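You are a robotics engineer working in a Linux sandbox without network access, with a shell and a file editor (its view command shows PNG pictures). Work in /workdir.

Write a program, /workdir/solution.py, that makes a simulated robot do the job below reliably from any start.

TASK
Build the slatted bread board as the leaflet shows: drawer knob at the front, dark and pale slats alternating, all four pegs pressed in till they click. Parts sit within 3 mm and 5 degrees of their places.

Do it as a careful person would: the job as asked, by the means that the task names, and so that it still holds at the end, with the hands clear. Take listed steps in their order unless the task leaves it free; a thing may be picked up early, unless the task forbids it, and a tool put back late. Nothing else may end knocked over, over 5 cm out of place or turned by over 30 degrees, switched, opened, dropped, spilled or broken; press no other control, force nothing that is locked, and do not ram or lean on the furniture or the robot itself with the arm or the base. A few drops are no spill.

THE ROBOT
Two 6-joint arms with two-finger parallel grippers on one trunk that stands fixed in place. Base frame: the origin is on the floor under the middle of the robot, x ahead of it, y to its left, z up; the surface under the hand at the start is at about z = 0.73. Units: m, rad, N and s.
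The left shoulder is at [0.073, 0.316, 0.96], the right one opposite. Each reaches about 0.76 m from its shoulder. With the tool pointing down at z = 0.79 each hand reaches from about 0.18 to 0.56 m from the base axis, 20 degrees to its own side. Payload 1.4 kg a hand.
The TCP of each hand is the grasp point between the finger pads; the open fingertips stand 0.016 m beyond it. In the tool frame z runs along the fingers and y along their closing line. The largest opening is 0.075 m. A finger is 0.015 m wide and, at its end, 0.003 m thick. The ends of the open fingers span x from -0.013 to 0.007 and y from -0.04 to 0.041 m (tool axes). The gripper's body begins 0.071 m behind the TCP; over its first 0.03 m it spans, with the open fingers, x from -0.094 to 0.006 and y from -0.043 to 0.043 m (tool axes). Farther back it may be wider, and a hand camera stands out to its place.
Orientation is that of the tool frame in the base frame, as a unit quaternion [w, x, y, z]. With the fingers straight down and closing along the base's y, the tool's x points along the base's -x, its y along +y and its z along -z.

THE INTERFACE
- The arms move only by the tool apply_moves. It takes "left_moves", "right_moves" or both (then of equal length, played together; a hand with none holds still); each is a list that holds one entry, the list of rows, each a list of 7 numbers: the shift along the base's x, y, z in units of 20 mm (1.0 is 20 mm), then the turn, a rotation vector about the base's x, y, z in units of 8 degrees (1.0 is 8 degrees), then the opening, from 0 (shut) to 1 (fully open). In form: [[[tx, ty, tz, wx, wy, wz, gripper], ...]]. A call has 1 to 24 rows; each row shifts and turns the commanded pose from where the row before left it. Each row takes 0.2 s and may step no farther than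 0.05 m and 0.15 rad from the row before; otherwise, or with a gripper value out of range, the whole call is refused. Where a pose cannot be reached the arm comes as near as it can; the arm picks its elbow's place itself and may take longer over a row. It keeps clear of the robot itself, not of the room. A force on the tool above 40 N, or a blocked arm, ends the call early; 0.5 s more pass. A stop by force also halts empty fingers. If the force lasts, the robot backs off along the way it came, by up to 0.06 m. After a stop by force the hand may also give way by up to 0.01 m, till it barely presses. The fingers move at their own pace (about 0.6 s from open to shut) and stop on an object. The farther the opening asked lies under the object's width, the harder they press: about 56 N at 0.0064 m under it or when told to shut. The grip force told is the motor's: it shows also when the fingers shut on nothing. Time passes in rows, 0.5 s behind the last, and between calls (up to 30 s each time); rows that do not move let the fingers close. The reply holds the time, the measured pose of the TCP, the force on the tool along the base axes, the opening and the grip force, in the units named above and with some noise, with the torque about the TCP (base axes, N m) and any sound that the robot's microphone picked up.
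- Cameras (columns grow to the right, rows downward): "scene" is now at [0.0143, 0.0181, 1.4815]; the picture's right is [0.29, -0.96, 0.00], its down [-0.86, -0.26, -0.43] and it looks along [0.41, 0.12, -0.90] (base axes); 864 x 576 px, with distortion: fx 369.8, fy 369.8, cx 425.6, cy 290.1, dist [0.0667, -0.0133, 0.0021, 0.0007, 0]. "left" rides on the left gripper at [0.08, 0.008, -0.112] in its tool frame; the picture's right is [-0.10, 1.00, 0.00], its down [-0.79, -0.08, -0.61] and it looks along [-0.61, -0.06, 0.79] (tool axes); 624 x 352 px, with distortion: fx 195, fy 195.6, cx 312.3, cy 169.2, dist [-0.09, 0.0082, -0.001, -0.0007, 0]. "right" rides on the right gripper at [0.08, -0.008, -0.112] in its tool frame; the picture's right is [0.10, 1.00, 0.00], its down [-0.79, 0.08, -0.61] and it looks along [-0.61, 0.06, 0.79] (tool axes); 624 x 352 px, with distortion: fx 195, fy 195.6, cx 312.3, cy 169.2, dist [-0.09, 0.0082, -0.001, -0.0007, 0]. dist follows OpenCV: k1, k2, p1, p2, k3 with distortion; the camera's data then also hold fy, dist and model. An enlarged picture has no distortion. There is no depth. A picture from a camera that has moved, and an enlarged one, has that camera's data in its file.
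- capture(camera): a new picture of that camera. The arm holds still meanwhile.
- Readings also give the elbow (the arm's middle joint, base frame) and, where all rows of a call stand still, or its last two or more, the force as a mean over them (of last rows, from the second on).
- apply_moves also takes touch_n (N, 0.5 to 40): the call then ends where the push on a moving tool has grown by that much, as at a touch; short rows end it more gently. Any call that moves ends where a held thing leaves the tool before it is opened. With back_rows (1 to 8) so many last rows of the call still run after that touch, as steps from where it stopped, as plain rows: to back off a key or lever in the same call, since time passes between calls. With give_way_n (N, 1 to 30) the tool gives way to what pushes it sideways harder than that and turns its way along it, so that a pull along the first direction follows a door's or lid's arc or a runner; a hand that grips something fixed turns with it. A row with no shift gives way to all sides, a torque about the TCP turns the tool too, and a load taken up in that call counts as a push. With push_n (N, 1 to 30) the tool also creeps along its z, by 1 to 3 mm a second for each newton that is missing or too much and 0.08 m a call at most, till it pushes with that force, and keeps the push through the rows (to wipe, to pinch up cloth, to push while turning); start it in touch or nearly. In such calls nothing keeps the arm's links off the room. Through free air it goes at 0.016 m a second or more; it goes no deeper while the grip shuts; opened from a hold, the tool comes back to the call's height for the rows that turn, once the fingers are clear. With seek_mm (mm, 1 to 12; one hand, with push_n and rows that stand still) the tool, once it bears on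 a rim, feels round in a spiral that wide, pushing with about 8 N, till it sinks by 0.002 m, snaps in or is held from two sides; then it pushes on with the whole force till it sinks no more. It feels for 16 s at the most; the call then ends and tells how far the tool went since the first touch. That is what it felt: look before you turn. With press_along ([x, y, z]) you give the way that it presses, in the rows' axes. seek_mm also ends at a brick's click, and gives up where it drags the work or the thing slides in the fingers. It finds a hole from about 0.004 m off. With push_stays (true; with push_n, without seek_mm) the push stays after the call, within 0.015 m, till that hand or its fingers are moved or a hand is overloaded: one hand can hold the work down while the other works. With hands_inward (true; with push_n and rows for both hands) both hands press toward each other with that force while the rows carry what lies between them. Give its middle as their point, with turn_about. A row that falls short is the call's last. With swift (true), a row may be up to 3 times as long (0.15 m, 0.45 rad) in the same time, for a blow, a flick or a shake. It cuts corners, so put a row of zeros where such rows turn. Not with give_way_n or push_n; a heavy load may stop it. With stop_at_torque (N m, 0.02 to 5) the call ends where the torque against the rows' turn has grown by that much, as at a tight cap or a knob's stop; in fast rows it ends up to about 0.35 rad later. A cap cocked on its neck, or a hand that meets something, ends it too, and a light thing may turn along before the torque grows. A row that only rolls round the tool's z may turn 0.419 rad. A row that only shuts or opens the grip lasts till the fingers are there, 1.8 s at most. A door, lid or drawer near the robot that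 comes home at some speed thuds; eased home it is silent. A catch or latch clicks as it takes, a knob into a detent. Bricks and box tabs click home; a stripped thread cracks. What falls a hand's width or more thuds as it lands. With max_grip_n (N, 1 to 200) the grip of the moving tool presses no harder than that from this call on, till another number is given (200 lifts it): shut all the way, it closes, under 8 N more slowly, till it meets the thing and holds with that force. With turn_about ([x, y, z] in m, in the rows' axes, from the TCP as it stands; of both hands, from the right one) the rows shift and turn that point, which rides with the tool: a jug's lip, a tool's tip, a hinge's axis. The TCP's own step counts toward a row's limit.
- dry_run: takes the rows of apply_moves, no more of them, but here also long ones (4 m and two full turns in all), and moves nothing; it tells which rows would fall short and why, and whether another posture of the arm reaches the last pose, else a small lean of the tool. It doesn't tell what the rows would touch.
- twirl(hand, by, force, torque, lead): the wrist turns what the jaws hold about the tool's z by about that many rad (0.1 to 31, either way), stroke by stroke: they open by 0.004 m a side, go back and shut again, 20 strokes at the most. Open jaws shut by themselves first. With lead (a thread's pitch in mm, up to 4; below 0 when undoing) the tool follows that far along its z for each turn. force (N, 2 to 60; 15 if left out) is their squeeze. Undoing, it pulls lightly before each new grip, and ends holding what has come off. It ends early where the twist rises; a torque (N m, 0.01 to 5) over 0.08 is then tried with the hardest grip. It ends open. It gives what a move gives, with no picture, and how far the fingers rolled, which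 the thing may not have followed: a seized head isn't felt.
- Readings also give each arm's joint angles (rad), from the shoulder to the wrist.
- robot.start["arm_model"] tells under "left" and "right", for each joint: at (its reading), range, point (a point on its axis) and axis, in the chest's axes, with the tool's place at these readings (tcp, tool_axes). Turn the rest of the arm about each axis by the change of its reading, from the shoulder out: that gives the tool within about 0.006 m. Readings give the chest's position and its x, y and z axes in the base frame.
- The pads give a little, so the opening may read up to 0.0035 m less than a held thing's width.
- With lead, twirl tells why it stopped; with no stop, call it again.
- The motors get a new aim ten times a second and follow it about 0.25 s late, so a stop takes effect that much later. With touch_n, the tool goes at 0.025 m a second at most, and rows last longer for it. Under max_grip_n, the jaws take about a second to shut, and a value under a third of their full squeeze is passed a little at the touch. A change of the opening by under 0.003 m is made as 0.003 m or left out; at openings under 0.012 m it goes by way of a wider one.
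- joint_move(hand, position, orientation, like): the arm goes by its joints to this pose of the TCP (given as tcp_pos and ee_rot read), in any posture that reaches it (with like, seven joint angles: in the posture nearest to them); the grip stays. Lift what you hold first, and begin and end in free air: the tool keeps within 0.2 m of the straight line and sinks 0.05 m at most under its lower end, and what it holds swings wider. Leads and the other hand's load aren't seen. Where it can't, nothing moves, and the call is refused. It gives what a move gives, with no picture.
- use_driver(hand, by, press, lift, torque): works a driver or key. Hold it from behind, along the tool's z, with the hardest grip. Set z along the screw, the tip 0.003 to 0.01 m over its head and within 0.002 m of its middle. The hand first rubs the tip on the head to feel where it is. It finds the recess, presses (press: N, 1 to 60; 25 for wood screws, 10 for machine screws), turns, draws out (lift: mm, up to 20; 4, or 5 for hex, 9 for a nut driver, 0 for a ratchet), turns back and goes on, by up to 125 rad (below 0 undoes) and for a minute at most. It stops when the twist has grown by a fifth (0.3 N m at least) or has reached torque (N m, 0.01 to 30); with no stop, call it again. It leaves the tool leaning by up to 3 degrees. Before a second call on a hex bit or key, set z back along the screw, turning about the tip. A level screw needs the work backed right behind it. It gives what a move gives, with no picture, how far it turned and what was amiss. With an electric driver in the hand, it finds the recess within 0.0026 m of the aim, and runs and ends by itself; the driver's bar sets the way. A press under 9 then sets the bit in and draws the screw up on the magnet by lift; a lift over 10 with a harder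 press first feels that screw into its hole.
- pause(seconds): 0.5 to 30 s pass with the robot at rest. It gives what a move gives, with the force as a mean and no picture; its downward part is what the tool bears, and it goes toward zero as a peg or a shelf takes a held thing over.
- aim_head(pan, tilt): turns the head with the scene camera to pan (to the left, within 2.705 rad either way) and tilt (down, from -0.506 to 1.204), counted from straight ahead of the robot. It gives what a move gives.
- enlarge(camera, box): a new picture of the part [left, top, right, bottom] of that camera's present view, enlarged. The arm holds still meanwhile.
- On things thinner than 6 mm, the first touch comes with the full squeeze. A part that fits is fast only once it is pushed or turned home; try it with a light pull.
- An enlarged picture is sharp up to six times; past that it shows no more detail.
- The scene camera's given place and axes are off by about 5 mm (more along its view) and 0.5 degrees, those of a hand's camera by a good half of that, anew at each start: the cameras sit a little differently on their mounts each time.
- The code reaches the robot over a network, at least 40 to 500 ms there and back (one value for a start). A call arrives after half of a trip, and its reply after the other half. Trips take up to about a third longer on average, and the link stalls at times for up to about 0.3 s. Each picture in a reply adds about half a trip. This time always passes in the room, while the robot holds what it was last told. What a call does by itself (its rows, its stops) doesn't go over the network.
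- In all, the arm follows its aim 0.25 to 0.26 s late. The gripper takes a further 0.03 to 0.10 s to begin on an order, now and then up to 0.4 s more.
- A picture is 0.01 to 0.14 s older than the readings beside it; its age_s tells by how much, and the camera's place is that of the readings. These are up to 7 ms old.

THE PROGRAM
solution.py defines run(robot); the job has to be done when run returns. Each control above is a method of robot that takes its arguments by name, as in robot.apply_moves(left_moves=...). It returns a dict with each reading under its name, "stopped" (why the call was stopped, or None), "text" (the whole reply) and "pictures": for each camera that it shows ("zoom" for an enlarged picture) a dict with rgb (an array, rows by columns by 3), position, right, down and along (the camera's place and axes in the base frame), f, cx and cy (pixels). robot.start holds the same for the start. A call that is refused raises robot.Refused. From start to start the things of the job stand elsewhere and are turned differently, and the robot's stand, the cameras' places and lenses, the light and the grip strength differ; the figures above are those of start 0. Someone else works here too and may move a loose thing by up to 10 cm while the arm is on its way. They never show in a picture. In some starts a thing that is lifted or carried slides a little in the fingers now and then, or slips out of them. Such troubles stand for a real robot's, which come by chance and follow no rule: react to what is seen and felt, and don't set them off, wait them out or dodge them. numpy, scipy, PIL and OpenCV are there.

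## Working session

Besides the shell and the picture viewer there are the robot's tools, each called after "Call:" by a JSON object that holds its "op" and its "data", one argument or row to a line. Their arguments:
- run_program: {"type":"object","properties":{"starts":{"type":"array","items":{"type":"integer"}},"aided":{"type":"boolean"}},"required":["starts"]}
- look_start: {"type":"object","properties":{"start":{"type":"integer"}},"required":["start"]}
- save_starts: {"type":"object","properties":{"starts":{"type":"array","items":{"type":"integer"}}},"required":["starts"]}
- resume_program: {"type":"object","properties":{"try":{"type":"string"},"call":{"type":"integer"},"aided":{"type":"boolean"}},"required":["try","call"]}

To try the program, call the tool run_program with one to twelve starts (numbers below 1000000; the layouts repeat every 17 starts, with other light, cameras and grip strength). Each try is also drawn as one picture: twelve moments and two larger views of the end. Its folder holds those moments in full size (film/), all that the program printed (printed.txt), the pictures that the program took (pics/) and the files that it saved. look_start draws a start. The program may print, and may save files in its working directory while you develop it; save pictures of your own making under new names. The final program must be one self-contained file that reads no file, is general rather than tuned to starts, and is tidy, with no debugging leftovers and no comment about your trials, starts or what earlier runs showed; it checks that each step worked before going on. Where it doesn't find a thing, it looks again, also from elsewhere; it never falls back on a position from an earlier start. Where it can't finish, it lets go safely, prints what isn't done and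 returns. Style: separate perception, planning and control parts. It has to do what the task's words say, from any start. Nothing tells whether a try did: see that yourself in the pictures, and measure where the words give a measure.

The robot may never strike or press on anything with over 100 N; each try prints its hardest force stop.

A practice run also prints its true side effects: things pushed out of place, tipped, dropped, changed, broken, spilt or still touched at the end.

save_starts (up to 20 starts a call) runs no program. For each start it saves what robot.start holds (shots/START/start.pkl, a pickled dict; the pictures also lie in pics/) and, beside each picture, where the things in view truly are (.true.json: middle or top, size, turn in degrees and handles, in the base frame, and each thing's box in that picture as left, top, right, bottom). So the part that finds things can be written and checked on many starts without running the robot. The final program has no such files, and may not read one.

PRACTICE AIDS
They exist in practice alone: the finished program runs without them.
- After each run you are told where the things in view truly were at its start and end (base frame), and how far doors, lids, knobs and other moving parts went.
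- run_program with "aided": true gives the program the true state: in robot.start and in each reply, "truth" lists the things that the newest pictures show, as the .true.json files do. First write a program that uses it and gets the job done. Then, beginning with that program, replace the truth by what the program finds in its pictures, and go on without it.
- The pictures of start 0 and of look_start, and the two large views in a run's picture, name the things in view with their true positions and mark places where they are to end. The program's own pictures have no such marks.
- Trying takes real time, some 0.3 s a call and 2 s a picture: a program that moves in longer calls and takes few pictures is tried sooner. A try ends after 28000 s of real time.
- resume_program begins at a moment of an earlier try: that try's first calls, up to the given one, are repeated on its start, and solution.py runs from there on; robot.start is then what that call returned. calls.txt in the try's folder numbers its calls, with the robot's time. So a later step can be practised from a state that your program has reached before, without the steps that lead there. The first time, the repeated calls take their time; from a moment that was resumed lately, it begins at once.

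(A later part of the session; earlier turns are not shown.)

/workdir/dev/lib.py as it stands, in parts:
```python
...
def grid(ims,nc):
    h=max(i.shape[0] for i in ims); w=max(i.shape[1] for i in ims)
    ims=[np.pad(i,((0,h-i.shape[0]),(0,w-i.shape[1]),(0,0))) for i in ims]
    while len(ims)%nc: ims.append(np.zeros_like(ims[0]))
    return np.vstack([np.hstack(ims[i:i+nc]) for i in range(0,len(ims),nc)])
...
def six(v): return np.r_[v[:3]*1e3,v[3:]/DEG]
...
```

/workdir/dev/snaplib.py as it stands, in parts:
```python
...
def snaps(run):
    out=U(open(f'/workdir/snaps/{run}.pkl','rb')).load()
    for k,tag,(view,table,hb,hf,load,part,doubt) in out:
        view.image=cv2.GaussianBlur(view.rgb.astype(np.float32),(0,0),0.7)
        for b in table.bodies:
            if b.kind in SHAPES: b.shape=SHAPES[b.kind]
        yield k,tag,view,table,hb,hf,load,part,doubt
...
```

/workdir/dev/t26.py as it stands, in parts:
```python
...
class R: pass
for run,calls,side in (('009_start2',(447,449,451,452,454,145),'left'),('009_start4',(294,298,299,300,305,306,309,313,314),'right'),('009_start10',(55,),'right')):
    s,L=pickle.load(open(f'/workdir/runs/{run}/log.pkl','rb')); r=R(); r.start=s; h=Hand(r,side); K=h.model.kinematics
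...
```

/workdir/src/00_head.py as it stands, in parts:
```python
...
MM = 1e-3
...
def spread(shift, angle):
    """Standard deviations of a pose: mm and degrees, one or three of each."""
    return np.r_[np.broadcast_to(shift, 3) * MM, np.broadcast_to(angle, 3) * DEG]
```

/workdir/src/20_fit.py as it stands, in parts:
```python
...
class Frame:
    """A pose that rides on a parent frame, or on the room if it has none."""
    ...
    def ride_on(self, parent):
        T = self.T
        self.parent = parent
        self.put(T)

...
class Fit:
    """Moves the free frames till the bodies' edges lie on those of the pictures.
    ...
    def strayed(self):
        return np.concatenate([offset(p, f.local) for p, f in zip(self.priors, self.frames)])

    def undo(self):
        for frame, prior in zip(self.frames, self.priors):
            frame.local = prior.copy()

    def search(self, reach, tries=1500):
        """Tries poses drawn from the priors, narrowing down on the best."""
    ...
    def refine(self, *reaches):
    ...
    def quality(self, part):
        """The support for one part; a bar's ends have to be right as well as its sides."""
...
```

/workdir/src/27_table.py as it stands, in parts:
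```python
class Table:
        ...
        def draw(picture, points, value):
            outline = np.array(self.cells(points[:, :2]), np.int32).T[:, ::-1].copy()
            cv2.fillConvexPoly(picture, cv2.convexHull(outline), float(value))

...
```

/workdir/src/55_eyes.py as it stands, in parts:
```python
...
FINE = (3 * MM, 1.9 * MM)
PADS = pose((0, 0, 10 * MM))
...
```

```bash
cd /workdir && cat src/50_control.py src/55_eyes.py
```

```text
# ---------------------------------------------------------------------------
# Control: one hand
# ---------------------------------------------------------------------------

FULL_OPENING = 75 * MM
ROW_SHIFT, ROW_TURN, ROWS_PER_CALL = 20 * MM, 8 * DEG, 24
FAST, GENTLE = 40 * MM, 8 * MM


def between(A, B, t):
    return pose(A[:3, 3] + t * (B[:3, 3] - A[:3, 3]), A @ turn(*t * rotvec(inverse(A) @ B)))


def paced(poses, step, ease=True):
    """Poses for successive rows along a path; eased, it starts and ends at half speed."""
    ways = [offset(A, B) for A, B in zip(poses, poses[1:])]
    angle = min(step / 0.08, 0.125)
    lengths = [max(np.linalg.norm(w[:3]) / step, np.linalg.norm(w[3:]) / angle, 1e-6) for w in ways]
    marks = np.r_[0, np.cumsum(lengths)]
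    speeds = np.ones(int(np.ceil(marks[-1])))
    if ease and marks[-1] > 0.5:
        speeds = np.r_[0.5, speeds[1:], 0.5]
    places = np.interp(np.cumsum(speeds) / speeds.sum() * marks[-1], marks, np.arange(len(marks)))
    starts = np.minimum(places.astype(int), len(ways) - 1)
    return [between(poses[k], poses[k + 1], p - k) for k, p in zip(starts, places)]


class Hand:
    """Moves one arm to true poses, and knows where its fingers, camera and load are."""

    def __init__(self, robot, side):
        self.robot, self.side, start = robot, side, robot.start
        model = start["arm_model"][side]
        chest = pose(start["chest position"], np.array(start["chest axes"]).T)
        self.model = Calibration(Kinematics(model, chest))
        self.reading = self.command = chest @ pose(model["tcp"], np.array(model["tool_axes"]).T)
        self.lens = start["pictures"][side]
        self.mount = inverse(self.reading) @ camera_pose(self.lens)
        self.seen_at = self.reading
        self.frame = Frame(self.reading)
        self.camera = Frame(self.mount, self.frame)
        self.fingers = {s: Body("robot", np.eye(4), self.frame, FINGERS[s], False) for s in FINGERS}
        self.bodies = [Body("robot", np.eye(4), self.frame, PALM, False), *self.fingers.values()]
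        self.opening, self.load, self.parked, self.calibrated = FULL_OPENING, None, False, False
        self.shortfall = 0.0
        self.take_in(start)

    def take_in(self, reply):
        self.reply = reply
        self.reading = pose(reply[self.side + "_tcp_pos"], from_quaternion(reply[self.side + "_ee_rot"]))
        self.width = reply[self.side + "_width"]
        self.frame.local = self.model.true(self.reading)
        for side, finger in self.fingers.items():
            finger.local = pose((0, side * self.width / 2, 0))

    def play(self, poses, **options):
        """One row for each true pose; gives why it was stopped, or None."""
        rows = []
        for T in poses:
            T = self.command if T is None else self.model.reading(T)
            shift, twist = T[:3, 3] - self.command[:3, 3], rotvec(T @ inverse(self.command))
            count = int(max(np.linalg.norm(shift) / 0.049, np.linalg.norm(twist) / 0.148)) + 1
            row = [*shift / ROW_SHIFT / count, *twist / ROW_TURN / count, self.opening / FULL_OPENING]
            rows += [[float(x) for x in row]] * count
            self.command = T
        self.parked = False
        for first in range(0, len(rows), ROWS_PER_CALL):
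            moves = {self.side + "_moves": [rows[first:first + ROWS_PER_CALL]]}
            self.take_in(self.robot.apply_moves(**moves, **options))
            if self.reply["stopped"] or "push_n" in options:
                self.command = self.reading
            self.mind_load()
            if self.reply["stopped"]:
                return self.reply["stopped"]
        return None

    def mind_load(self):
        part = self.load
        if part and (self.width < (GRIPS[part.kind].width - 4) * MM
                     or "left the tool" in (self.reply["stopped"] or "")):
            part.ride_on(None)
            self.load = None
            raise Setback("the %s slipped out of the fingers" % part.kind)

    def trace(self, poses, step=GENTLE):
        """Goes through poses that may bring it into light touch with the work."""
        path = [self.aim] + list(poses)
        stopped = self.play([T for leg in zip(path, path[1:]) for T in paced(leg, step, ease=False)])
        if stopped:
            raise Setback(stopped)

    @property
    def aim(self):
        return self.model.true(self.command)

    def follow(self, legs, step=FAST):
        """Goes along paths in free air, and takes up half of what the arm then falls short by."""
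        legs = [[self.aim] + legs[0][1:]] + legs[1:]
        stopped = self.play([T for leg in legs for T in paced(leg, step)])
        if stopped:
            raise Setback(stopped)
        self.shortfall = np.linalg.norm(self.command[:3, 3] - self.reading[:3, 3])
        self.command = between(self.command, self.reading, 0.5)

    def go(self, T, step=FAST):
        self.follow([[self.aim, T]], step)

    def settle(self, T, points, tolerance, tries=4):
        """Goes to a pose till the given points of the tool are within tolerance of their places."""
        for _ in range(tries):
            miss = carry(self.frame.T, points) - carry(T, points)
            if np.linalg.norm(miss * (1, 1, 0.4), axis=1).max() < tolerance:
                break
            self.go(T, GENTLE)
            if self.shortfall > 8 * MM:
                raise Setback("something holds the %s hand back" % self.side)

    def set_opening(self, opening):
        self.opening = opening
        return self.play([None])

    def picture(self, box):
        """An enlarged picture from the hand's camera; the hand's pose is taken from it."""
        picture = self.robot.enlarge(camera=self.side, box=list(box))["pictures"]["zoom"]
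        self.reading = camera_pose(picture) @ inverse(self.mount)
        self.model.drift(self.seen_at, self.reading)
        self.seen_at = self.reading
        self.frame.local = self.model.true(self.reading)
        return View(picture, self.camera)


# ---------------------------------------------------------------------------
# Perception: taking pictures and keeping the table's model in step with them
# ---------------------------------------------------------------------------

WIDE_VIEW, TIP_VIEW = (60, 0, 564, 283), (222, 100, 402, 201)
FINE = (3 * MM, 1.9 * MM)
PADS = pose((0, 0, 10 * MM))


class Eyes:
    def __init__(self, robot, hands, table):
        self.robot, self.hands, self.table = robot, hands, table
        self.scene, self.lens, self.tiles, self.doubted = None, None, [], []

    def aim_head(self, pan, tilt):
        self.robot.aim_head(pan=pan, tilt=tilt)
        self.lens = self.robot.capture(camera="scene")["pictures"]["scene"]
        self.scene = Frame(camera_pose(self.lens))

    def scene_view(self, low, high):
        """An enlarged picture of a part of the table."""
        corners = [(x, y, z) for x, y in itertools.product(*zip(low, high)) for z in (TABLE_Z, 0.79)]
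        uv = View(self.lens, self.scene).project(np.array(corners))[0]
        size = np.array(self.lens["rgb"].shape[1::-1])
        box = np.r_[np.maximum(uv.min(0) - 4, 0), np.minimum(uv.max(0) + 4, size)]
        picture = self.robot.enlarge(camera="scene", box=box.tolist())["pictures"]["zoom"]
        return View(picture, self.scene)

    def scene_tiles(self):
        low, high = self.table.area
        ys = np.linspace(low[1], high[1], 5)
        return [self.scene_view((low[0], a), (high[0], b)) for a, b in zip(ys, ys[1:])]

    def first_survey(self):
        """Finds the mats, then the base and the parts, and trues up the scene camera on them."""
        table = self.table
        finder = Finder(PlanView([self.scene_view(*table.area)], *table.area), table.bodies)
        if len(finder.find("mat", 2, 0.3)) < 2:
            return False
        table.bound()
        self.tiles = self.scene_tiles()
        finder.plan = PlanView(self.tiles, *table.area)
        if not finder.find("base", 1, 0.45):
            return False
        table.base = table.of_kind("base")[0]
        self.adjust(5 * MM, *FINE)
        finder.plan = PlanView(self.tiles, *table.area)
        finder.find_kit()
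        self.adjust(*FINE)
        table.add_racks()
        return True

    def adjust(self, *reaches):
        free = {b: leeway(b, 4, 1.5) for b in self.table.bodies}
        Fit(self.tiles, self.table.bodies, {self.scene: spread(5, 0.5), **free}).refine(*reaches)

    def survey(self):
        """Forgets the loose things that aren't where they were, and looks for all that is missing."""
        table = self.table
        for body in table.loose("holder", *GRIPS):
            fit = Fit(self.tiles, table.bodies, {body: leeway(body, 2, 1)}, [body]).refine(4 * MM, *FINE)
            if fit.support()[0] < 0.62:
                note("gone", body.kind, fit.support(), body.centre / MM)
                fit.undo()
                table.bodies.remove(body)
                table.lost += [body] if body.kind in KIT else []
        finder = Finder(PlanView(self.tiles, *table.area), table.bodies, table.racks)
        before = list(table.bodies)
        for body in table.lost:
            if finder.count(body.kind) < KIT[body.kind]:
                finder.find_near(body, 0.7)
        finder.find_kit()
        table.lost = [b for b in table.lost if finder.count(b.kind) < KIT[b.kind]]
        for b in table.bodies:
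            if b not in before:
                note("found", b.kind, b.centre / MM, yaw_of(b.T) / DEG, b.T[2, :3] / DEG)

    def view_table(self, whole):
        """New pictures of the board, or of all the table."""
        corners = self.table.base.corners[:, :2]
        self.tiles = (self.scene_tiles() if whole else
                      [self.scene_view(corners.min(0) - 0.03, corners.max(0) + 0.02)])
        return self.follow_board(120 if whole else 0)

    def stray_of(self, part):
        """How far a part of the board is seen to lie from where it is thought to."""
        fit = Fit(self.tiles, self.table.bodies, {part: leeway(part, 3, 1)}, [part])
        share = fit.search(9 * MM, 600).refine(4 * MM, *FINE).support()[0]
        note("check", part.kind, share, fit.strayed()[[0, 1, 5]] / spread(1, 1)[[0, 1, 5]])
        return share

    def follow_board(self, farthest):
        """Finds the base again with what is built on it, searching outward from where it was."""
        base, best = self.table.base, (0.0, self.table.base.T)
        was = base.T
        steps = range(-farthest, farthest + 1, 20)
        for shift in sorted(itertools.product(steps, repeat=2), key=np.linalg.norm):
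            base.put(shifted(was, np.r_[shift, 0] * MM))
            fit = Fit(self.tiles, self.table.bodies, {base: leeway(base, 7, 4)}, self.table.board())
            share = fit.search(22 * MM, 800).refine(5 * MM, *FINE).support()[0]
            best = max(best, (share, base.T), key=lambda pair: pair[0])
            if share > 0.62:
                break
        base.put(best[1] if best[0] > 0.45 else was)
        note("board", best[0], offset(was, base.T) / spread(1, 1))
        return best[0] > 0.45

    def fit(self, hand, view, free, measured=None):
        return Fit([view], self.table.bodies + hand.bodies, free, measured)

    def look(self, hand, box=WIDE_VIEW, without=(), bent=False):
        """Takes a picture and finds the hand's place from what it shows.

        An arm that bears on something is bent: the picture then tells nothing about its joints.
        """
        view = hand.picture(box)
        anchors = [b for b in self.table.bodies
                   if b is not hand.load and b not in without and view.shows(b.probes).any()]
        doubt = 1.3 * hand.model.doubt(hand.reading) + (spread(2, 0.8) if bent else spread(0.6, 0.1))
        for widening in (1, 2.5):
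            reach = np.clip(5 * doubt[:3].max() * widening, 8 * MM, 40 * MM)
            fit = self.fit(hand, view, {hand.frame: doubt * widening}, anchors)
            share, count = fit.search(reach, 1200 if reach < 20 * MM else 3000).refine(
                *[8 * MM] * int(reach > 20 * MM), 4 * MM, *FINE).support()
            if share > 0.55 and count > 15:
                break
            note("look?", share, count, fit.strayed() / spread(1, 1))
            fit.undo()
            if count <= 15 and hand.calibrated:
                return view
        else:
            raise Setback("the %s camera doesn't show what it should" % hand.side)
        roots = dict.fromkeys(b.chain()[-1] for b in anchors)
        free = {b: leeway(b, 1.5 if b is self.table.base else 1, 0.3) for b in roots}
        fit = self.fit(hand, view, {hand.frame: doubt * widening, **free}, anchors).refine(*FINE)
        seen = hand.frame.T
        fit.undo()
        if not bent:
            hand.model.update(hand.reading, seen, fit.covariance[:6, :6])
        hand.frame.local = seen if bent else hand.model.true(hand.reading)
        return view

    def close_box(self, hand, points):
        """The part of a hand camera's picture that holds some points."""
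        uv = View(hand.lens, hand.camera).project(points)[0]
        middle, size = (uv.min(0) + uv.max(0)) / 2, np.array(hand.lens["rgb"].shape[1::-1])
        half = np.clip((np.ptp(uv, axis=0) / size).max() + 0.1, 0.4, 0.8) * size / 2
        middle = np.clip(middle, half, size - half)
        return np.r_[middle - half, middle + half].tolist()

    def find_fingers(self, hand):
        """Measures where the hand's camera sits against the open fingertips."""
        view, seen = hand.picture(TIP_VIEW), hand.camera.T
        tips = Frame(hand.frame.T)
        fingers = [Body("finger", f.local, tips, f.shape) for f in hand.fingers.values()]
        fit = Fit([view], self.table.bodies + fingers, {tips: spread(3, 0.02)}, fingers)
        if fit.search(9 * MM, 800).refine(3 * MM, 1.5 * MM, 0.8 * MM).support()[0] < 0.6:
            return False
        hand.camera.local = inverse(tips.T) @ seen
        return True

    def find_part(self, hand, view, part, doubt, others=()):
        """Fits a part, with what rides on it, to a hand's picture; tells if that bears it out."""
        fit = Fit([view, *others], self.table.bodies + hand.bodies, {part: doubt},
                  [b for b in self.table.bodies if part in b.chain()])
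        reach = np.clip(3 * doubt[:3].max() + 0.2 * doubt[3:].max(), 6 * MM, 25 * MM)
        quality = fit.search(reach, 800).refine(4 * MM, *FINE).quality(part)
        note("seen", part.kind, quality, fit.support(), fit.strayed() / spread(1, 1))
        if quality < 0.47:
            fit.undo()
        return quality >= 0.47

    def mind_neighbours(self, hand, view):
        """Makes sure that the loose things near a hand are where they are thought to be."""
        for body in self.table.loose(*GRIPS):
            distance = np.linalg.norm((body.probes - hand.frame.T[:3, 3])[:, :2], axis=1).min()
            if distance < 0.16 and body not in self.doubted and view.shows(body.probes).any():
                fit = self.fit(hand, view, {body: leeway(body, 1.5, 0.7)}, [body])
                share, count = fit.refine(4 * MM, *FINE).support()
                fit.undo()
                if share < 0.3 and count >= 12:
                    self.doubted.append(body)
                    raise Setback("a %s has been moved" % body.kind)

    def find_load(self, hand, view, doubt):
        """Measures how a part lies in the hand, in which it may have slid; tells if it could."""
        part, hold = hand.load, Frame(PADS, hand.frame)
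        part.ride_on(hold)
        best, least = PADS, 0.4
        for widened in (doubt, spread((8, 0.6, 4), (1, 7, 1))):
            fit = self.fit(hand, view, {hold: widened}, [part])
            reach = np.clip(2.5 * widened[0] + 0.2 * widened[4], 5 * MM, 30 * MM)
            quality = fit.search(reach, 1200).refine(4 * MM, *FINE).quality(part)
            note("held", quality, fit.support(), fit.strayed() / spread(1, 1))
            if quality > least:
                best = hold.local
            fit.undo()
            if quality > 0.62:
                break
            least = max(quality + 0.15, 0.55)
        hold.local = best
        part.ride_on(hand.frame)
        return best is not PADS

    def find_depth(self, peg, views, others=()):
        """Finds how deep a peg stands in its hole; gives the share of its edges that is borne out."""
        trials = []
        for z in np.arange(PEG_Z, RAIL_TOP + 6, 3) * MM:
            peg.local[2, 3] = z
            fit = Fit(views, self.table.bodies + list(others), {peg: spread((0.7, 0.7, 1.2), 0.01)}, [peg])
            share, count = fit.refine(*FINE).support()
            trials.append((share * count / (count + 3), peg.local))
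            fit.undo()
        share, best = max(trials, key=lambda trial: trial[0])
        peg.local[2, 3] = best[2, 3]
        note("depth", share, best[:3, 3] / MM)
        return share
```

```bash
cd /workdir && cat src/60_skills.py src/70_job.py dev/tail.py build.sh
```

```text
# ---------------------------------------------------------------------------
# Control: taking, fitting, sliding and pressing parts
# ---------------------------------------------------------------------------

PARKING = {"left": (0.45, -0.5, 1.45, 1.25, 0, 0), "right": (0, -0.5, 1.45, 1.25, 0, 0)}
TOOL_DOWN = turn(y=np.pi)

# A gate is a rim that a part has to pass, so many mm over its seat, with the way through it.
# Each stage gives the place of the part's lowest corner (mm across, along and over the rim)
# and how far the part is tipped toward that corner (degrees along and across). The corner
# goes in first and slides up to the walls, which then guide the rest.
Gate = namedtuple("Gate", "rim stages")
STRAIGHT = [(0, 0, 1.5, 0, 0), (0, 0, -4, 0, 0)]
END_FIRST = [(0, -2.5, 2, 2.5, 0), (0, -2.5, -4, 2.5, 0), (0, 2.5, -4, 2.5, 0), (0, 2.5, -6, 0, 0)]
SIDE_FIRST = [(0, -4, 3, 4, 0), (0, -4, -5, 4, 0), (0, 5, -5, 4, 0), (0, 5, -7, 0, 0), (0, 2, -12, 0, 0)]
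CORNER_FIRST = [(-2, -2.5, 1.5, 2, 12), (-2, -2.5, -3, 2, 12), (-2, 2.5, -3, 2, 12), (-2, 2.5, -3.5, 0, 12),
                (2.5, 2, -4, 0, 12), (2, 1.5, -5, 0, 0), (0.5, 0.5, -6.5, 0, 0)]
PEG_SHORT = 18
GATES = {
    "rail": [Gate(DOWEL_HEIGHT, STRAIGHT)],
    "back": [Gate(RAIL_HEIGHT, END_FIRST), Gate(DOWEL_HEIGHT, STRAIGHT)],
    "drawer": [Gate(RAIL_HEIGHT, SIDE_FIRST)],
    "dark": [Gate(NOTCH_DEPTH, CORNER_FIRST)],
    "pale": [Gate(NOTCH_DEPTH, CORNER_FIRST)],
    "keeper": [Gate(0, STRAIGHT[:1])],
    "peg": [Gate(PEG_SHAFT - PEG_SHORT, STRAIGHT)],
}


def ends_of(part):
    """The middles of the two ends of a part's underside, or a peg's tip, in its own frame."""
    if part.kind == "peg":
        return np.zeros((1, 3))
    low, high = part.shape.bounds
    along = np.abs(GRIPS[part.kind].site[:3, 1]) * (high - low) / 2
    return (low + high) / 2 * (1, 1, 0) + np.array([-along, along])


def miss_of(part, goal):
    """How far a part's ends are from their places at a goal, in the room's axes."""
    return carry(part.T, ends_of(part)) - carry(goal, ends_of(part))


class Skills:
    def __init__(self, hands, table, eyes, planner):
        self.hands, self.table, self.eyes, self.planner = hands, table, eyes, planner
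        self.came_from = None

    def travel(self, hand, goal):
        hand.follow(self.planner.route(hand, goal))

    def park(self, hand):
        if not hand.parked:
            self.travel(hand, hand.model.true(hand.model.kinematics.forward(np.array(PARKING[hand.side]))))
            hand.parked = True

    def engage(self, hand):
        """Clears the other arm away, and trues this one up if that is still to do."""
        for other in self.hands:
            if other is not hand:
                self.park(other)
        if hand.calibrated:
            return
        side = 1 if hand.side == "left" else -1
        x, y, _ = self.table.base.centre
        hand.opening = FULL_OPENING
        for shift, z, yaw in ((0.05, 0.87, 0), (0.1, 0.85, -50)):
            goal = flat_pose(min(x - 0.07, 0.42), y + side * shift, z, side * yaw * DEG) @ TOOL_DOWN
            while hand.model.room(goal) < 0.1:
                goal = shifted(goal, 0.01 * unit(hand.model.kinematics.foot - goal[:3, 3]) * (1, 1, 0))
            self.travel(hand, goal)
            self.eyes.look(hand)
            if not hand.calibrated and self.eyes.find_fingers(hand):
                hand.calibrated = True
                self.eyes.look(hand)

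    def withdraw(self, hand):
        """From wherever a step was broken off: puts back what the hand holds, and parks it."""
        if hand.parked:
            return
        hand.command = hand.reading
        if not hand.load and hand.opening == 0 and hand.width > 3 * MM:
            hand.set_opening(min(hand.width + 6 * MM, FULL_OPENING))
        if hand.frame.T[2, 3] < TABLE_Z + 0.12:
            hand.go(shifted(hand.aim, UP * 35 * MM), 12 * MM)
        if hand.load:
            self.put_down(hand, self.came_from)
        self.park(hand)

    # -- taking -------------------------------------------------------------

    def grip(self, move):
        """Looks at a part from above it, goes down round it and shuts the fingers."""
        hand, part, planner = move.hand, move.part, self.planner
        self.engage(hand)
        T = planner.rolled(part, move.grasp, move.roll)
        hand.opening = planner.opening_for(part, T) or GRIPS[part.kind].openings[-1] * MM
        self.travel(hand, shifted(T, UP * HOVER))
        low = part.corners[:, 2].max() + 5 * MM - carry(T, (0, 0, TIP))[2]
        subject = part.chain()[-1]
        for height, shift in ((low, 3), (0, 1)):
            view = self.eyes.look(hand)
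            level = subject.kind == "peg" or np.abs(subject.T[2, :3]).max() > 0.9999
            doubt = leeway(subject, shift, 0.6 * shift) if level else spread(shift, 0.5 * shift)
            if not self.eyes.find_part(hand, view, subject, doubt):
                raise Setback("the %s isn't where it was" % part.kind)
            T = planner.rolled(part, move.grasp, move.roll)
            hand.go(shifted(T, UP * height), 12 * MM)
        hand.settle(T, PADS[None, :3, 3], 1.2 * MM, 2)
        hand.set_opening(0.0)
        note("shut", hand.width / MM, offset(T, hand.frame.T) / spread(1, 1))
        if not -3.5 * MM < hand.width - GRIPS[part.kind].width * MM < 2.5 * MM:
            raise Setback("the fingers missed the %s" % part.kind)

    def take(self, move):
        hand, part = move.hand, move.part
        self.grip(move)
        self.came_from = part.T
        part.ride_on(hand.frame)
        part.local = self.squared(part, move.grasp)
        hand.load = part
        start = hand.aim
        slow = 32 * MM if part.kind == "peg" else 10 * MM
        hand.follow([[start, shifted(start, UP * slow)], [shifted(start, UP * slow), shifted(start, UP * HOVER)]],
                    14 * MM)
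        self.eyes.find_load(hand, self.eyes.look(hand), spread((2, 0.6, 1.2), (1 + abs(move.roll) / 3, 1.2, 0.6)))

    @staticmethod
    def squared(part, grasp):
        """A part's pose in the hand once the pads have squared it up."""
        change = offset(PADS, part.local @ grasp @ PADS)
        if part.kind == "peg":
            change[3:] = 0
        return PADS @ nudge(change * (1, 0, 1, 0, 1, 0)) @ inverse(PADS) @ inverse(grasp)

    # -- putting ------------------------------------------------------------

    def bring(self, hand, T, tolerance, tries):
        """Holds the load at a pose in free air."""
        part = hand.load
        hand.settle(T @ inverse(part.local), carry(part.local, ends_of(part)), tolerance, tries)

    def lead(self, hand, poses, step=3 * MM):
        hand.trace([T @ inverse(hand.load.local) for T in poses], step)

    def let_go(self, hand, parent):
        part = hand.load
        part.ride_on(parent)
        hand.load = None
        hand.set_opening((GRIPS[part.kind].width + 6) * MM)
        rise = max(part.corners[:, 2].max() + 8 * MM - carry(hand.frame.T, (0, 0, TIP))[2], 15 * MM)
        hand.go(shifted(hand.aim, UP * rise), 10 * MM)
        return part

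    def put_down(self, hand, rest):
        part = hand.load
        if part.kind == "peg" and rest[2, 2] > 0.9:
            return self.put_in_holder(hand, rest)
        self.travel(hand, shifted(rest, UP * 20 * MM) @ inverse(part.local))
        self.eyes.find_load(hand, self.eyes.look(hand), spread((1.5, 0.3, 1), (0.3, 1, 0.3)))
        self.bring(hand, shifted(rest, UP * 3 * MM), 1.5 * MM, 2)
        self.lead(hand, [shifted(rest, UP * -MM)])
        self.let_go(hand, None).put(rest)

    def put_in_holder(self, hand, rest):
        holder = min(self.table.of_kind("holder"), key=lambda b: np.linalg.norm(b.T[:3, 3] - rest[:3, 3]))
        seat = pose(UP * 12 * MM, inverse(holder.T) @ rest)
        self.insert(hand, holder, seat, [Gate(HOLDER_HEIGHT - 12, STRAIGHT)])
        self.let_go(hand, None).put(holder.T)

    def way_in(self, hand, goal, gate):
        """The load's poses at the stages of a gate; the end at the hand's camera goes first."""
        part = hand.load
        if part.kind == "peg":
            return [shifted(goal, UP * (gate.rim + stage[2]) * MM) for stage in gate.stages]
        axes = pose(R=GRIPS[part.kind].site)
        half = np.abs(carry(inverse(axes), part.shape.corners)).max(0)
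        end = np.sign(carry(inverse(part.T @ axes), hand.camera.T[:3, 3])[1])
        ways = []
        for side in (1, -1):
            corner = np.array([side * half[0], end * half[1], 0])
            ways.append(np.array([
                goal @ axes @ pose(corner + np.array([side * across, end * along, gate.rim + up]) * MM)
                @ turn(x=-end * pitch * DEG) @ turn(y=side * roll * DEG) @ pose(-corner) @ inverse(axes)
                for across, along, up, pitch, roll in gate.stages]))
        return max(ways, key=lambda way: hand.model.room(way @ inverse(part.local)).min())

    def sight(self, hand, host, close):
        """Measures the load, and what it is to go into."""
        part, box = hand.load, WIDE_VIEW
        if close:
            ends = carry(part.T, ends_of(part))
            near = ends[np.linalg.norm(ends - hand.camera.T[:3, 3], axis=1).argmin()]
            if part.kind == "drawer":
                near = near + part.T[:3, :3] @ (0, -0.08, 0)
            around = np.array(list(itertools.product((-0.02, 0.02), (-0.02, 0.02), (-0.015, 0.015))))
            box = self.eyes.close_box(hand, np.vstack([near + around, hand.frame.T[:3, 3]]))
        view = self.eyes.look(hand, box)
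        if not self.eyes.find_part(hand, view, host, leeway(host, 0.7 if close else 2, 0.15 if close else 0.5)):
            raise Setback("the %s isn't where it was" % host.kind)
        self.eyes.find_load(hand, view, spread((1.2, 0.3, 0.8), (0.3, 0.7, 0.25)))

    def insert(self, hand, host, seat, gates):
        """Brings the load through its gates to a seat, which is given in the host's frame."""
        part = hand.load
        self.travel(hand, shifted(self.way_in(hand, host.T @ seat, gates[0])[0], UP * 14 * MM)
                    @ inverse(part.local))
        self.sight(hand, host, False)
        for gate in gates:
            for attempt in range(3):
                start = self.way_in(hand, host.T @ seat, gate)[0]
                if gate is gates[0] or attempt:
                    self.bring(hand, shifted(start, UP * 2.5 * MM), 1.2 * MM, 2)
                    self.sight(hand, host, True)
                goal = host.T @ seat
                way = self.way_in(hand, goal, gate)
                self.bring(hand, way[0], 0.6 * MM, 3)
                note("aimed", miss_of(part, way[0]) / MM)
                if len(way) == 1 or self.pass_gate(hand, goal, gate, way):
                    break
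                hand.trace([shifted(hand.aim, UP * 10 * MM)])
            else:
                raise Setback("the %s didn't go in" % part.kind)
        if part.kind == "drawer":
            self.lead(hand, [shifted(goal, UP * 1.5 * MM)], 6 * MM)
            self.bring(hand, shifted(goal, UP * 1.5 * MM), 1.0 * MM, 1)
        self.lead(hand, [shifted(goal, UP * (-1.0 if part.kind == "keeper" else -2.0) * MM)], 5 * MM)
        note("home", miss_of(part, goal) / MM)
        if miss_of(part, goal)[:, 2].max() > (8 if part.kind == "peg" else 3.5) * MM:
            raise Setback("the %s didn't go right in" % part.kind)

    def pass_gate(self, hand, goal, gate, way):
        """Leads the load through a gate, and feels about for it if the load bears on the rim."""
        part, low = hand.load, way[-1]
        self.lead(hand, way[1:], 2.5 * MM)
        for radius in (1.2 * MM, 2.2 * MM, 3.2 * MM, None):
            miss = miss_of(part, goal)
            note("gate", (miss - UP * gate.rim * MM) / MM)
            if miss[:, 2].max() < (gate.rim + 0.5 * gate.stages[-1][2]) * MM:
                return True
            if radius:
                middle = carry(goal, ends_of(part)).mean(0)
                self.lead(hand, [pose(middle + radius * np.array([np.cos(a), np.sin(a), 0]))
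                                 @ turn(z=radius / 0.15 * np.sin(2.5 * a)) @ pose(-middle) @ low
                                 for a in np.arange(12) * np.pi / 3] + [low], 4 * MM)
        return False

    def put_in(self, hand, seat):
        """Fits the load to the board, lets go of it and measures where it lies."""
        part, base = hand.load, self.table.base
        self.insert(hand, base, seat, GATES[part.kind])
        self.let_go(hand, base)
        part.local = seat.copy()
        if part.kind == "peg":
            view = self.eyes.look(hand, without=[part])
            part.local[2, 3] -= 0.5 * PEG_SHORT * MM
            self.eyes.find_part(hand, view, part, spread((0.5, 0.5, 7), 0.01))
            note("peg z", part.local[2, 3] / MM)

    # -- sliding and pressing -------------------------------------------------

    def slide(self, move, body, goal, tolerance):
        """Grips a part and slides the body that it belongs to over what it rests on."""
        hand = move.hand
        self.grip(move)
        hold, level = inverse(body.T) @ hand.frame.T, body.T[2, 3]
        target = shifted(goal @ hold, UP * -3 * MM)
        for _ in range(4):
            hand.trace([target])
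            body.put(hand.frame.T @ inverse(hold))
            miss = offset(goal, body.T)
            note("slid", miss / spread(1, 1))
            if np.linalg.norm(miss[:2]) < tolerance and abs(miss[5]) < 2.5 * DEG:
                break
            target = flat_pose(*goal[:2, 3], 0, -miss[5]) @ pose(np.r_[-body.T[:2, 3], 0]) @ target
        body.put(flat_pose(*body.T[:2, 3], level, yaw_of(body.T)))
        hand.trace([shifted(body.T @ hold, UP * -MM)])
        hand.set_opening((GRIPS[move.part.kind].width + 12) * MM)
        hand.go(shifted(hand.aim, UP * HOVER), 15 * MM)

    def press(self, peg):
        """Presses a peg's head with the shut fingertips till it clicks; tells if it did."""
        base = self.table.base
        hand, T = self.planner.press_for(peg)
        self.engage(hand)
        hold = inverse(peg.T) @ T
        hand.opening = 0.0
        self.travel(hand, shifted(T, UP * 25 * MM))
        for height in (6 * MM, 2 * MM):
            view = self.eyes.look(hand)
            self.eyes.find_part(hand, view, base, leeway(base, 2, 0.5))
            self.eyes.find_part(hand, view, peg, spread((0.5, 0.5, 3), 0.01))
            hand.settle(shifted(peg.T @ hold, UP * height), FINGERTIP[None], 0.8 * MM, 3)
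        start, clicked = hand.frame.T, False
        note("press", hand.side, angle_between(-T[:3, 2], UP) / DEG, peg.local[2, 3] / MM)
        for force in (8, 14, 20, 26, 30):
            hand.play([None] * 10, push_n=force, press_along=[0, 0, -1])
            note("pressed", force, carry(inverse(base.T) @ hand.frame.T, FINGERTIP) / MM,
                 offset(start, hand.frame.T)[3:] / DEG, hand.reply[hand.side + "_wrist_force"])
            clicked = "click" in hand.reply["text"]
            if clicked:
                break
        hand.go(shifted(start, UP * 15 * MM), 10 * MM)
        view = self.eyes.look(hand, without=[peg])
        self.eyes.find_part(hand, view, peg, spread((0.5, 0.5, 5), 0.01))
        note("peg z", peg.local[2, 3] / MM)
        return clicked


# ---------------------------------------------------------------------------
# The job
# ---------------------------------------------------------------------------

# seats: the poses, in the base's frame, in which a part may be left at this place
Place = namedtuple("Place", "name kind seats")


def place(name, kind, xyz, yaws):
    return Place(name, kind, np.array([flat_pose(*np.array(xyz) * MM, yaw * DEG) for yaw in yaws]))


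SIDES = (("right", 1), ("left", -1))
STEPS = [
    [place(side + " rail", "rail", (s * RAIL_X, 0, BASE_TOP), [90 + 90 * s]) for side, s in SIDES],
    [place("back rail", "back", (0, BACK_Y, BASE_TOP), (90, -90))],
    [place("drawer", "drawer", (0, -1, BASE_TOP), [0])],
    [place("dark slat %d" % (k + 4), "dark", (0, k * NOTCH_PITCH, SLAT_Z), (90, -90)) for k in (3, 1, -1, -3)],
    [place("pale slat %d" % (k + 4), "pale", (0, k * NOTCH_PITCH, SLAT_Z), (90, -90)) for k in (2, 0, -2)],
    [place(side + " keeper", "keeper", (s * RAIL_X, 0, RAIL_TOP), (0, 180)) for side, s in SIDES],
    [place("%s %s peg" % (end, side), "peg", (s * RAIL_X, e * HOLE_Y, PEG_Z + PEG_SHORT), range(0, 360, 10))
     for end, e in (("back", 1), ("front", -1)) for side, s in SIDES],
]
PATIENCE = 14


def note(*words):
    pass


class Job:
    def __init__(self, robot):
        self.robot = robot
        self.hands = [Hand(robot, side) for side in ("left", "right")]
        self.table = Table()
        self.eyes = Eyes(robot, self.hands, self.table)
        self.planner = Planner(self.hands, self.table)
        self.skills = Skills(self.hands, self.table, self.eyes, self.planner)
        self.done, self.checked, self.clicked = {}, set(), set()

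    def take_stock(self):
        """Clears the hands away and brings the model of the table up to date."""
        for hand in self.hands:
            self.skills.withdraw(hand)
        if self.table.base is None:
            self.eyes.aim_head(0.15, 1.1)
            if not self.eyes.first_survey():
                raise Setback("the mats or the base weren't found")
            return
        if not self.eyes.view_table(whole=True):
            raise Setback("the board wasn't found")
        self.check_parts()
        self.eyes.survey()

    def check_parts(self):
        """Measures the parts fitted lately; those that aren't in their places count as loose again."""
        all_well = True
        for spot in itertools.chain(*STEPS):
            part = self.done.get(spot.name)
            if part is None or spot.name in self.checked:
                continue
            seat = part.T
            share = self.eyes.stray_of(part)
            miss = np.linalg.norm(miss_of(part, seat), axis=1).max()
            if share > 0.5 and miss < (1.8 if part.kind == "keeper" else 2.5) * MM:
                self.checked.add(spot.name)
                if part.kind not in ("keeper", "drawer"):
                    part.put(seat)
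                continue
            all_well = False
            del self.done[spot.name]
            part.ride_on(None)
        return all_well

    def fill(self, spots):
        """Takes a part to one of these places, or to where it can be taken better."""
        table, planner, skills = self.table, self.planner, self.skills
        parts = sorted(table.loose(spots[0].kind), key=lambda b: b.centre[0])
        options = [(planner.move_for(parts, table.base.T @ s.seats), s) for s in spots]
        options = [o for o in options if o[0]]
        if not options:
            raise Setback("no way was found to fit the " + spots[0].name)
        move, spot = max(options, key=lambda o: o[0].cost)
        hand, part, rest = move.hand, move.part, move.rest
        note("MOVE", spot.name, hand.side, move.cost, move.roll, rest is not None)
        skills.take(move)
        goals = table.base.T @ spot.seats
        k = planner.goal_for(hand, part, goals) if rest is None else None
        if k is not None:
            skills.put_in(hand, spot.seats[k])
            self.done[spot.name] = part
        elif rest is not None:
            skills.put_down(hand, rest)
        else:
            raise Setback("the %s can't be fitted as it is held" % part.kind)

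    def draw_board_near(self):
        """Slides the board toward the robot, by a rail, till both arms can work on all of it."""
        table, base = self.table, self.table.base
        mats = table.of_kind("mat")
        front = min(mat.corners[:, 0].min() for mat in mats)
        heading = np.mean([yaw_of(mat.T) for mat in mats])
        middle = np.mean([mat.T[:2, 3] for mat in mats], 0)
        x = max(0.39, front + 0.085)
        goal = flat_pose(x, middle[1] + (x - middle[0]) * np.tan(heading), TABLE_Z, heading - np.pi / 2)
        way = offset(base.T, goal)
        if abs(way[1]) < 15 * MM and abs(way[5]) < 7 * DEG:
            return
        moves = [self.planner.direct(rail, (goal @ rail.local)[None]) for rail in table.of_kind("rail")]
        move = min((m for m in moves if m), key=lambda m: m.cost)
        note("DRAG", move.hand.side, move.cost, way / spread(1, 1))
        self.skills.slide(move, base, goal, 8 * MM)

    def inspect(self):
        for hand in self.hands:
            self.skills.park(hand)
        if not (self.eyes.view_table(whole=False) and self.check_parts()):
            raise Setback("a part isn't in its place")

    def build(self):
        for number, step in enumerate(STEPS):
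            if all(spot.name in self.checked for spot in step):
                continue
            if number == 1:
                self.draw_board_near()
                self.inspect()
            for _ in range(3 * len(step)):
                spots = [s for s in step if s.name not in self.done]
                if spots:
                    self.fill(spots if number == 0 else spots[:1])
            if any(spot.name not in self.done for spot in step):
                raise Setback("a part couldn't be brought to its place")
            self.inspect()
        for spot in STEPS[-1]:
            if spot.name not in self.clicked and self.skills.press(self.done[spot.name]):
                self.clicked.add(spot.name)
        self.inspect()

    def work(self):
        for _ in range(PATIENCE):
            try:
                self.take_stock()
                self.build()
                return
            except (Setback, self.robot.Refused) as setback:
                note("SETBACK", setback)


def run(robot):
    Job(robot).work()


# ======================= development only =======================
import pickle, time, traceback
np.set_printoptions(precision=1, suppress=True, linewidth=200)
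LIMIT = 2700; _T0 = time.time(); _LOG = []; _NOTES = open("notes.txt", "w"); _CLOCK = [0.0]


def note(*words):
    text = " ".join("%.2f" % w if isinstance(w, float) else str(np.array(w).ravel()) if isinstance(w, (np.ndarray, list, tuple)) else str(w) for w in words)
    _NOTES.write("%d %.0f %s\n" % (len(_LOG), _CLOCK[0], text)); _NOTES.flush()


class Recorder:
    def __init__(self, robot):
        self.robot, self.start, self.Refused = robot, robot.start, robot.Refused

    def __getattr__(self, name):
        def call(**kw):
            if time.time() - _T0 > LIMIT: raise RuntimeError('dev time limit')
            reply = getattr(self.robot, name)(**kw)
            _LOG.append((name, kw, reply)); _CLOCK[0] = reply.get("time_s", _CLOCK[0])
            if reply.get("stopped"): note("STOP", reply["stopped"][:90])
            if "click" in reply["text"] or "thud" in reply["text"] or "sound" in reply["text"]: note("SOUND", {k: v for k, v in reply.items() if "sound" in k or "hear" in k} or reply["text"][-200:])
            return reply
        return call


def run(robot):
    rec = Recorder(robot); t0 = time.time(); job = None
    try:
        job = Job(rec)
        DEV(job)
    except Exception:
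        note(traceback.format_exc()); print(traceback.format_exc()[-200:])
    finally:
        pickle.dump((robot.start, _LOG), open("log.pkl", "wb"))
        print("done", len(job.done), "clicked", len(job.clicked), "real %.0f" % (time.time() - t0))


def DEV(job):
    job.work()

PATIENCE = 5
#!/bin/bash
# usage: build.sh [dev [extra.py]]
cd /workdir; cat src/*.py > solution.py
if [ "$1" = dev ]; then cat dev/tail.py $2 >> solution.py; fi
python3 -c "compile(open('/workdir/solution.py').read(),'s','exec')"
```

```bash
cd /workdir && cat dev/lib.py dev/snaplib.py dev/t29.py dev/t31.py dev/pics.py dev/ed.py; ls; ls tries 2>/dev/null | head -50
```

```text
import glob,os,pickle,json,time,sys
os.environ.setdefault('OMP_NUM_THREADS','1'); os.environ.setdefault('OPENBLAS_NUM_THREADS','1')
for _f in sorted(glob.glob('/workdir/src/*.py')): exec(compile(open(_f).read(),_f,'exec'))
np.set_printoptions(precision=2,suppress=True,linewidth=170)
def draw(fit,k=0,sc=2):
    e=fit.edges[k]; im=cv2.resize(e.view.rgb[:,:,::-1],None,fx=sc,fy=sc,interpolation=cv2.INTER_CUBIC)
    d,w=e.peaks(); mv=e.linearise([])[0]
    ok=((np.abs(d-mv[:,None])<2.2*e.noise[:,None])&(w>0.3)).any(1)
    for uv,o in zip(e.uv+mv[:,None]*e.normal,ok):
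        cv2.circle(im,tuple(np.round(((uv+0.5)*sc-0.5)*8).astype(int)),10,(0,255,0) if o else (255,0,255),-1,cv2.LINE_AA,3)
    return im
def grid(ims,nc):
    h=max(i.shape[0] for i in ims); w=max(i.shape[1] for i in ims)
    ims=[np.pad(i,((0,h-i.shape[0]),(0,w-i.shape[1]),(0,0))) for i in ims]
    while len(ims)%nc: ims.append(np.zeros_like(ims[0]))
    return np.vstack([np.hstack(ims[i:i+nc]) for i in range(0,len(ims),nc)])
KIND={'bread board base':'base','notched rail':'rail','back rail':'back','crumb drawer':'drawer','dark slat':'dark','pale slat':'pale','keeper strip':'keeper','locking peg':'peg'}
def truth_bodies(truth):
    out=[]
    for t in truth:
        k=KIND[t['name']]
        if t['tilt']>1: continue
        a=t['yaw']*DEG+(np.pi/2 if k in('back','dark','pale') else 0)
        T=flat_pose(t['centre'][0],t['centre'][1],t['foot_top_z'][0],a)
        if k=='drawer': T=T@pose((0,0.0195,0))
        out.append(Body(k,T))
    return out
def six(v): return np.r_[v[:3]*1e3,v[3:]/DEG]
def undist(p):
    K=np.array([[p['f'],0,p['cx']],[0,p['fy'],p['cy']],[0,0,1]]); K2=K.copy(); K2[1,1]=p['f']
    return dict(p,rgb=cv2.undistort(p['rgb'],K,np.array(p['dist'],float),None,K2))
def survey_tiles(tiles,verbose=True):
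    cam=Frame(camera_pose(tiles[0])); views=[View(p,cam) for p in tiles]
    area=(0.15,-0.56),(0.72,0.70); B=[]; F=Finder(PlanView(views,*area),B); t=time.time()
    F.find('mat',2,0.35); F.find('base',1,0.45)
    free={cam:spread(5,0.5)}; free.update({b:leeway(b,5,2) for b in B})
    f=Fit(views,B,free).refine(5*MM,3*MM,1.9*MM)
    F.plan=PlanView(views,*area); F.find_kit()
    free={cam:spread(5,0.5)}; free.update({b:leeway(b,5,2) for b in B})
    f=Fit(views,B,free).refine(3*MM,1.9*MM)
    if verbose:
        print('time',time.time()-t,F.plan.mat_hue,six(f.strayed()[:6]))
        for b in B: print(b.kind,b.centre*1e3,round(yaw_of(b.T)/DEG,1),round(angle_between(b.T[:3,2],UP)/DEG,1),np.round(f.support([b]),2))
    return cam,views,B,f
def compare(B,truth):
    out=[]
    for t in truth:
        c=[b for b in B if b.kind==KIND[t['name']]]
        if not c: out.append((t['name'],None)); continue
        b=min(c,key=lambda b:np.linalg.norm(b.centre-t['centre'])); out.append((t['name'],(b.centre-t['centre'])*1e3))
    return out
def wire(view,bodies,sc=2,im=None,col=(0,255,255)):
    if im is None: im=cv2.resize(view.rgb[:,:,::-1],None,fx=sc,fy=sc,interpolation=cv2.INTER_CUBIC)
    for b in bodies:
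        pts,_=outline_points(view,b,3)
        if not len(pts): continue
        W=carry(b.T,pts); ok=view.shows(W); uv,d=view.project(W[ok])
        if not len(uv): continue
        met=cast(view.frame.T[:3,3],view.rays(uv),bodies)[0]
        for p in uv[met>d-0.002]: cv2.circle(im,tuple(np.round(((p+0.5)*sc-0.5)*8).astype(int)),5,col,-1,cv2.LINE_AA,3)
    return im
from lib import *
import lib,__main__
class U(pickle.Unpickler):
    def find_class(s,m,n):
        if n in lib.__dict__ and m in('lib','builtins','__main__','replay') and n[0].isupper(): return lib.__dict__[n]
        return super().find_class(m,n)
def snaps(run):
    out=U(open(f'/workdir/snaps/{run}.pkl','rb')).load()
    for k,tag,(view,table,hb,hf,load,part,doubt) in out:
        view.image=cv2.GaussianBlur(view.rgb.astype(np.float32),(0,0),0.7)
        for b in table.bodies:
            if b.kind in SHAPES: b.shape=SHAPES[b.kind]
        yield k,tag,view,table,hb,hf,load,part,doubt
RUNS=['009_start%d'%s for s in (0,2,4,5,10,13)]
from snaplib import *
ims=[]
for run,calls in (('009_start5',(144,171)),('009_start10',(129,248))):
    for k,tag,view,tb,hb,hf,load,part,doubt in snaps(run):
        if k in calls and tag=='load':
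            f=Fit([view],tb.bodies+hb,{},None); f.measure(2*MM,7); im=draw(f,0,1.0); cv2.putText(im,f'{run} {k}',(5,20),0,0.6,(0,255,255),2); ims.append(im)
cv2.imwrite('../tmp/a.png',grid(ims,2))
from snaplib import *
import collections,lib
res=collections.defaultdict(list); log=[]
lib.note=lambda *w: log.append(w)
class H: pass
for run in RUNS:
    for k,tag,view,tb,hb,hf,load,part,doubt in snaps(run):
        h=H(); h.bodies=hb; h.frame=hf; h.load=load; ey=Eyes(None,[h],tb); log.clear()
        if tag=='load':
            ey.find_load(h,view,doubt); res['held',load.kind].append(log[0][1])
            if len(log)>1: print(run,k,load.kind,[(round(w[1],2),np.round(w[2],2),w[3].round(1)) for w in log])
        elif part.kind=='peg' and part.parent is not None:
            ey.find_depth(part,[view],hb); print(run,k,log)
        else:
            ey.find_part(h,view,part,doubt); res['seen',part.kind].append(log[0][2])
            if log[0][2]<0.52: print(run,k,log)
for k,v in res.items(): print(k,len(v),np.percentile(v,[0,5,25,50]))
# usage: pics.py run out ncols scale call1 call2 ... (nearest picture at or before that call count)
import sys,pickle,cv2,numpy as np
run,out,nc,sc=sys.argv[1],sys.argv[2],int(sys.argv[3]),float(sys.argv[4])
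start,L=pickle.load(open(f'/workdir/runs/{run}/log.pkl','rb'))
ims=[]
want=[]
for a in sys.argv[5:]:
    if '-' in a: x,y=map(int,a.split('-')); want+=[k for k in range(x,min(y,len(L))+1) if L[k-1][2].get('pictures')]
    else:
        k=int(a)
        while not L[k-1][2].get('pictures'): k-=1
        want.append(k)
for k in want:
    p=list(L[k-1][2]['pictures'].values())[0]
    im=cv2.resize(p['rgb'][:,:,::-1],None,fx=sc,fy=sc,interpolation=cv2.INTER_AREA if sc<1 else cv2.INTER_CUBIC)
    cv2.putText(im,str(k),(5,20),0,0.7,(0,255,255),2); ims.append(im)
h=max(i.shape[0] for i in ims); w=max(i.shape[1] for i in ims)
ims=[np.pad(i,((0,h-i.shape[0]),(0,w-i.shape[1]),(0,0))) for i in ims]
while len(ims)%nc: ims.append(np.zeros_like(ims[0]))
cv2.imwrite(out,np.vstack([np.hstack(ims[i:i+nc]) for i in range(0,len(ims),nc)]))
def sub(f,a,b):
    f='/workdir/src/'+f; s=open(f).read(); assert s.count(a)==1,(f,a,s.count(a)); open(f,'w').write(s.replace(a,b))
def cut(f,a,b,new):
    """replace from the start of a up to the start of b (None: end of file)"""
    f='/workdir/src/'+f; s=open(f).read(); assert s.count(a)==1,(f,a,s.count(a)); i=s.index(a); j=len(s) if b is None else s.index(b,i+1)
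    open(f,'w').write(s[:i]+new+s[j:])
bak
build.sh
dev
pics
runs
shots
snaps
solution.py
src
start0
tmp
```

```bash
cd /workdir/dev && cat > t32.py <<'E'
from snaplib import *
ims=[]
for run,calls in (('009_start2',(112,261)),('009_start5',(230,252))):
    for k,tag,view,tb,hb,hf,load,part,doubt in snaps(run):
        if k in calls and tag=='load':
            hold=Frame(PADS,hf); load.ride_on(hold)
            for widened in (doubt, spread((8, 0.6, 4), (1, 7, 1))):
                f=Fit([view],tb.bodies+hb,{hold:widened},[load])
                reach = np.clip(2.5 * widened[0] + 0.2 * widened[4], 5 * MM, 30 * MM)
                q=f.search(reach,1200).refine(4*MM,*FINE).quality(load)
                im=draw(f,0,1.0); cv2.putText(im,f'{run} {k} {load.kind} q{q:.2f} {six(f.strayed()).round(1)}',(5,20),0,0.55,(0,255,255),2); ims.append(im)
                f.undo()
print([i.shape for i in ims])
cv2.imwrite('../tmp/a.png',grid(ims,2))
E
python3 t32.py
```

```text
[(350, 624, 3), (350, 624, 3), (350, 624, 3), (350, 624, 3), (350, 624, 3), (350, 624, 3), (350, 624, 3), (350, 624, 3)]
```

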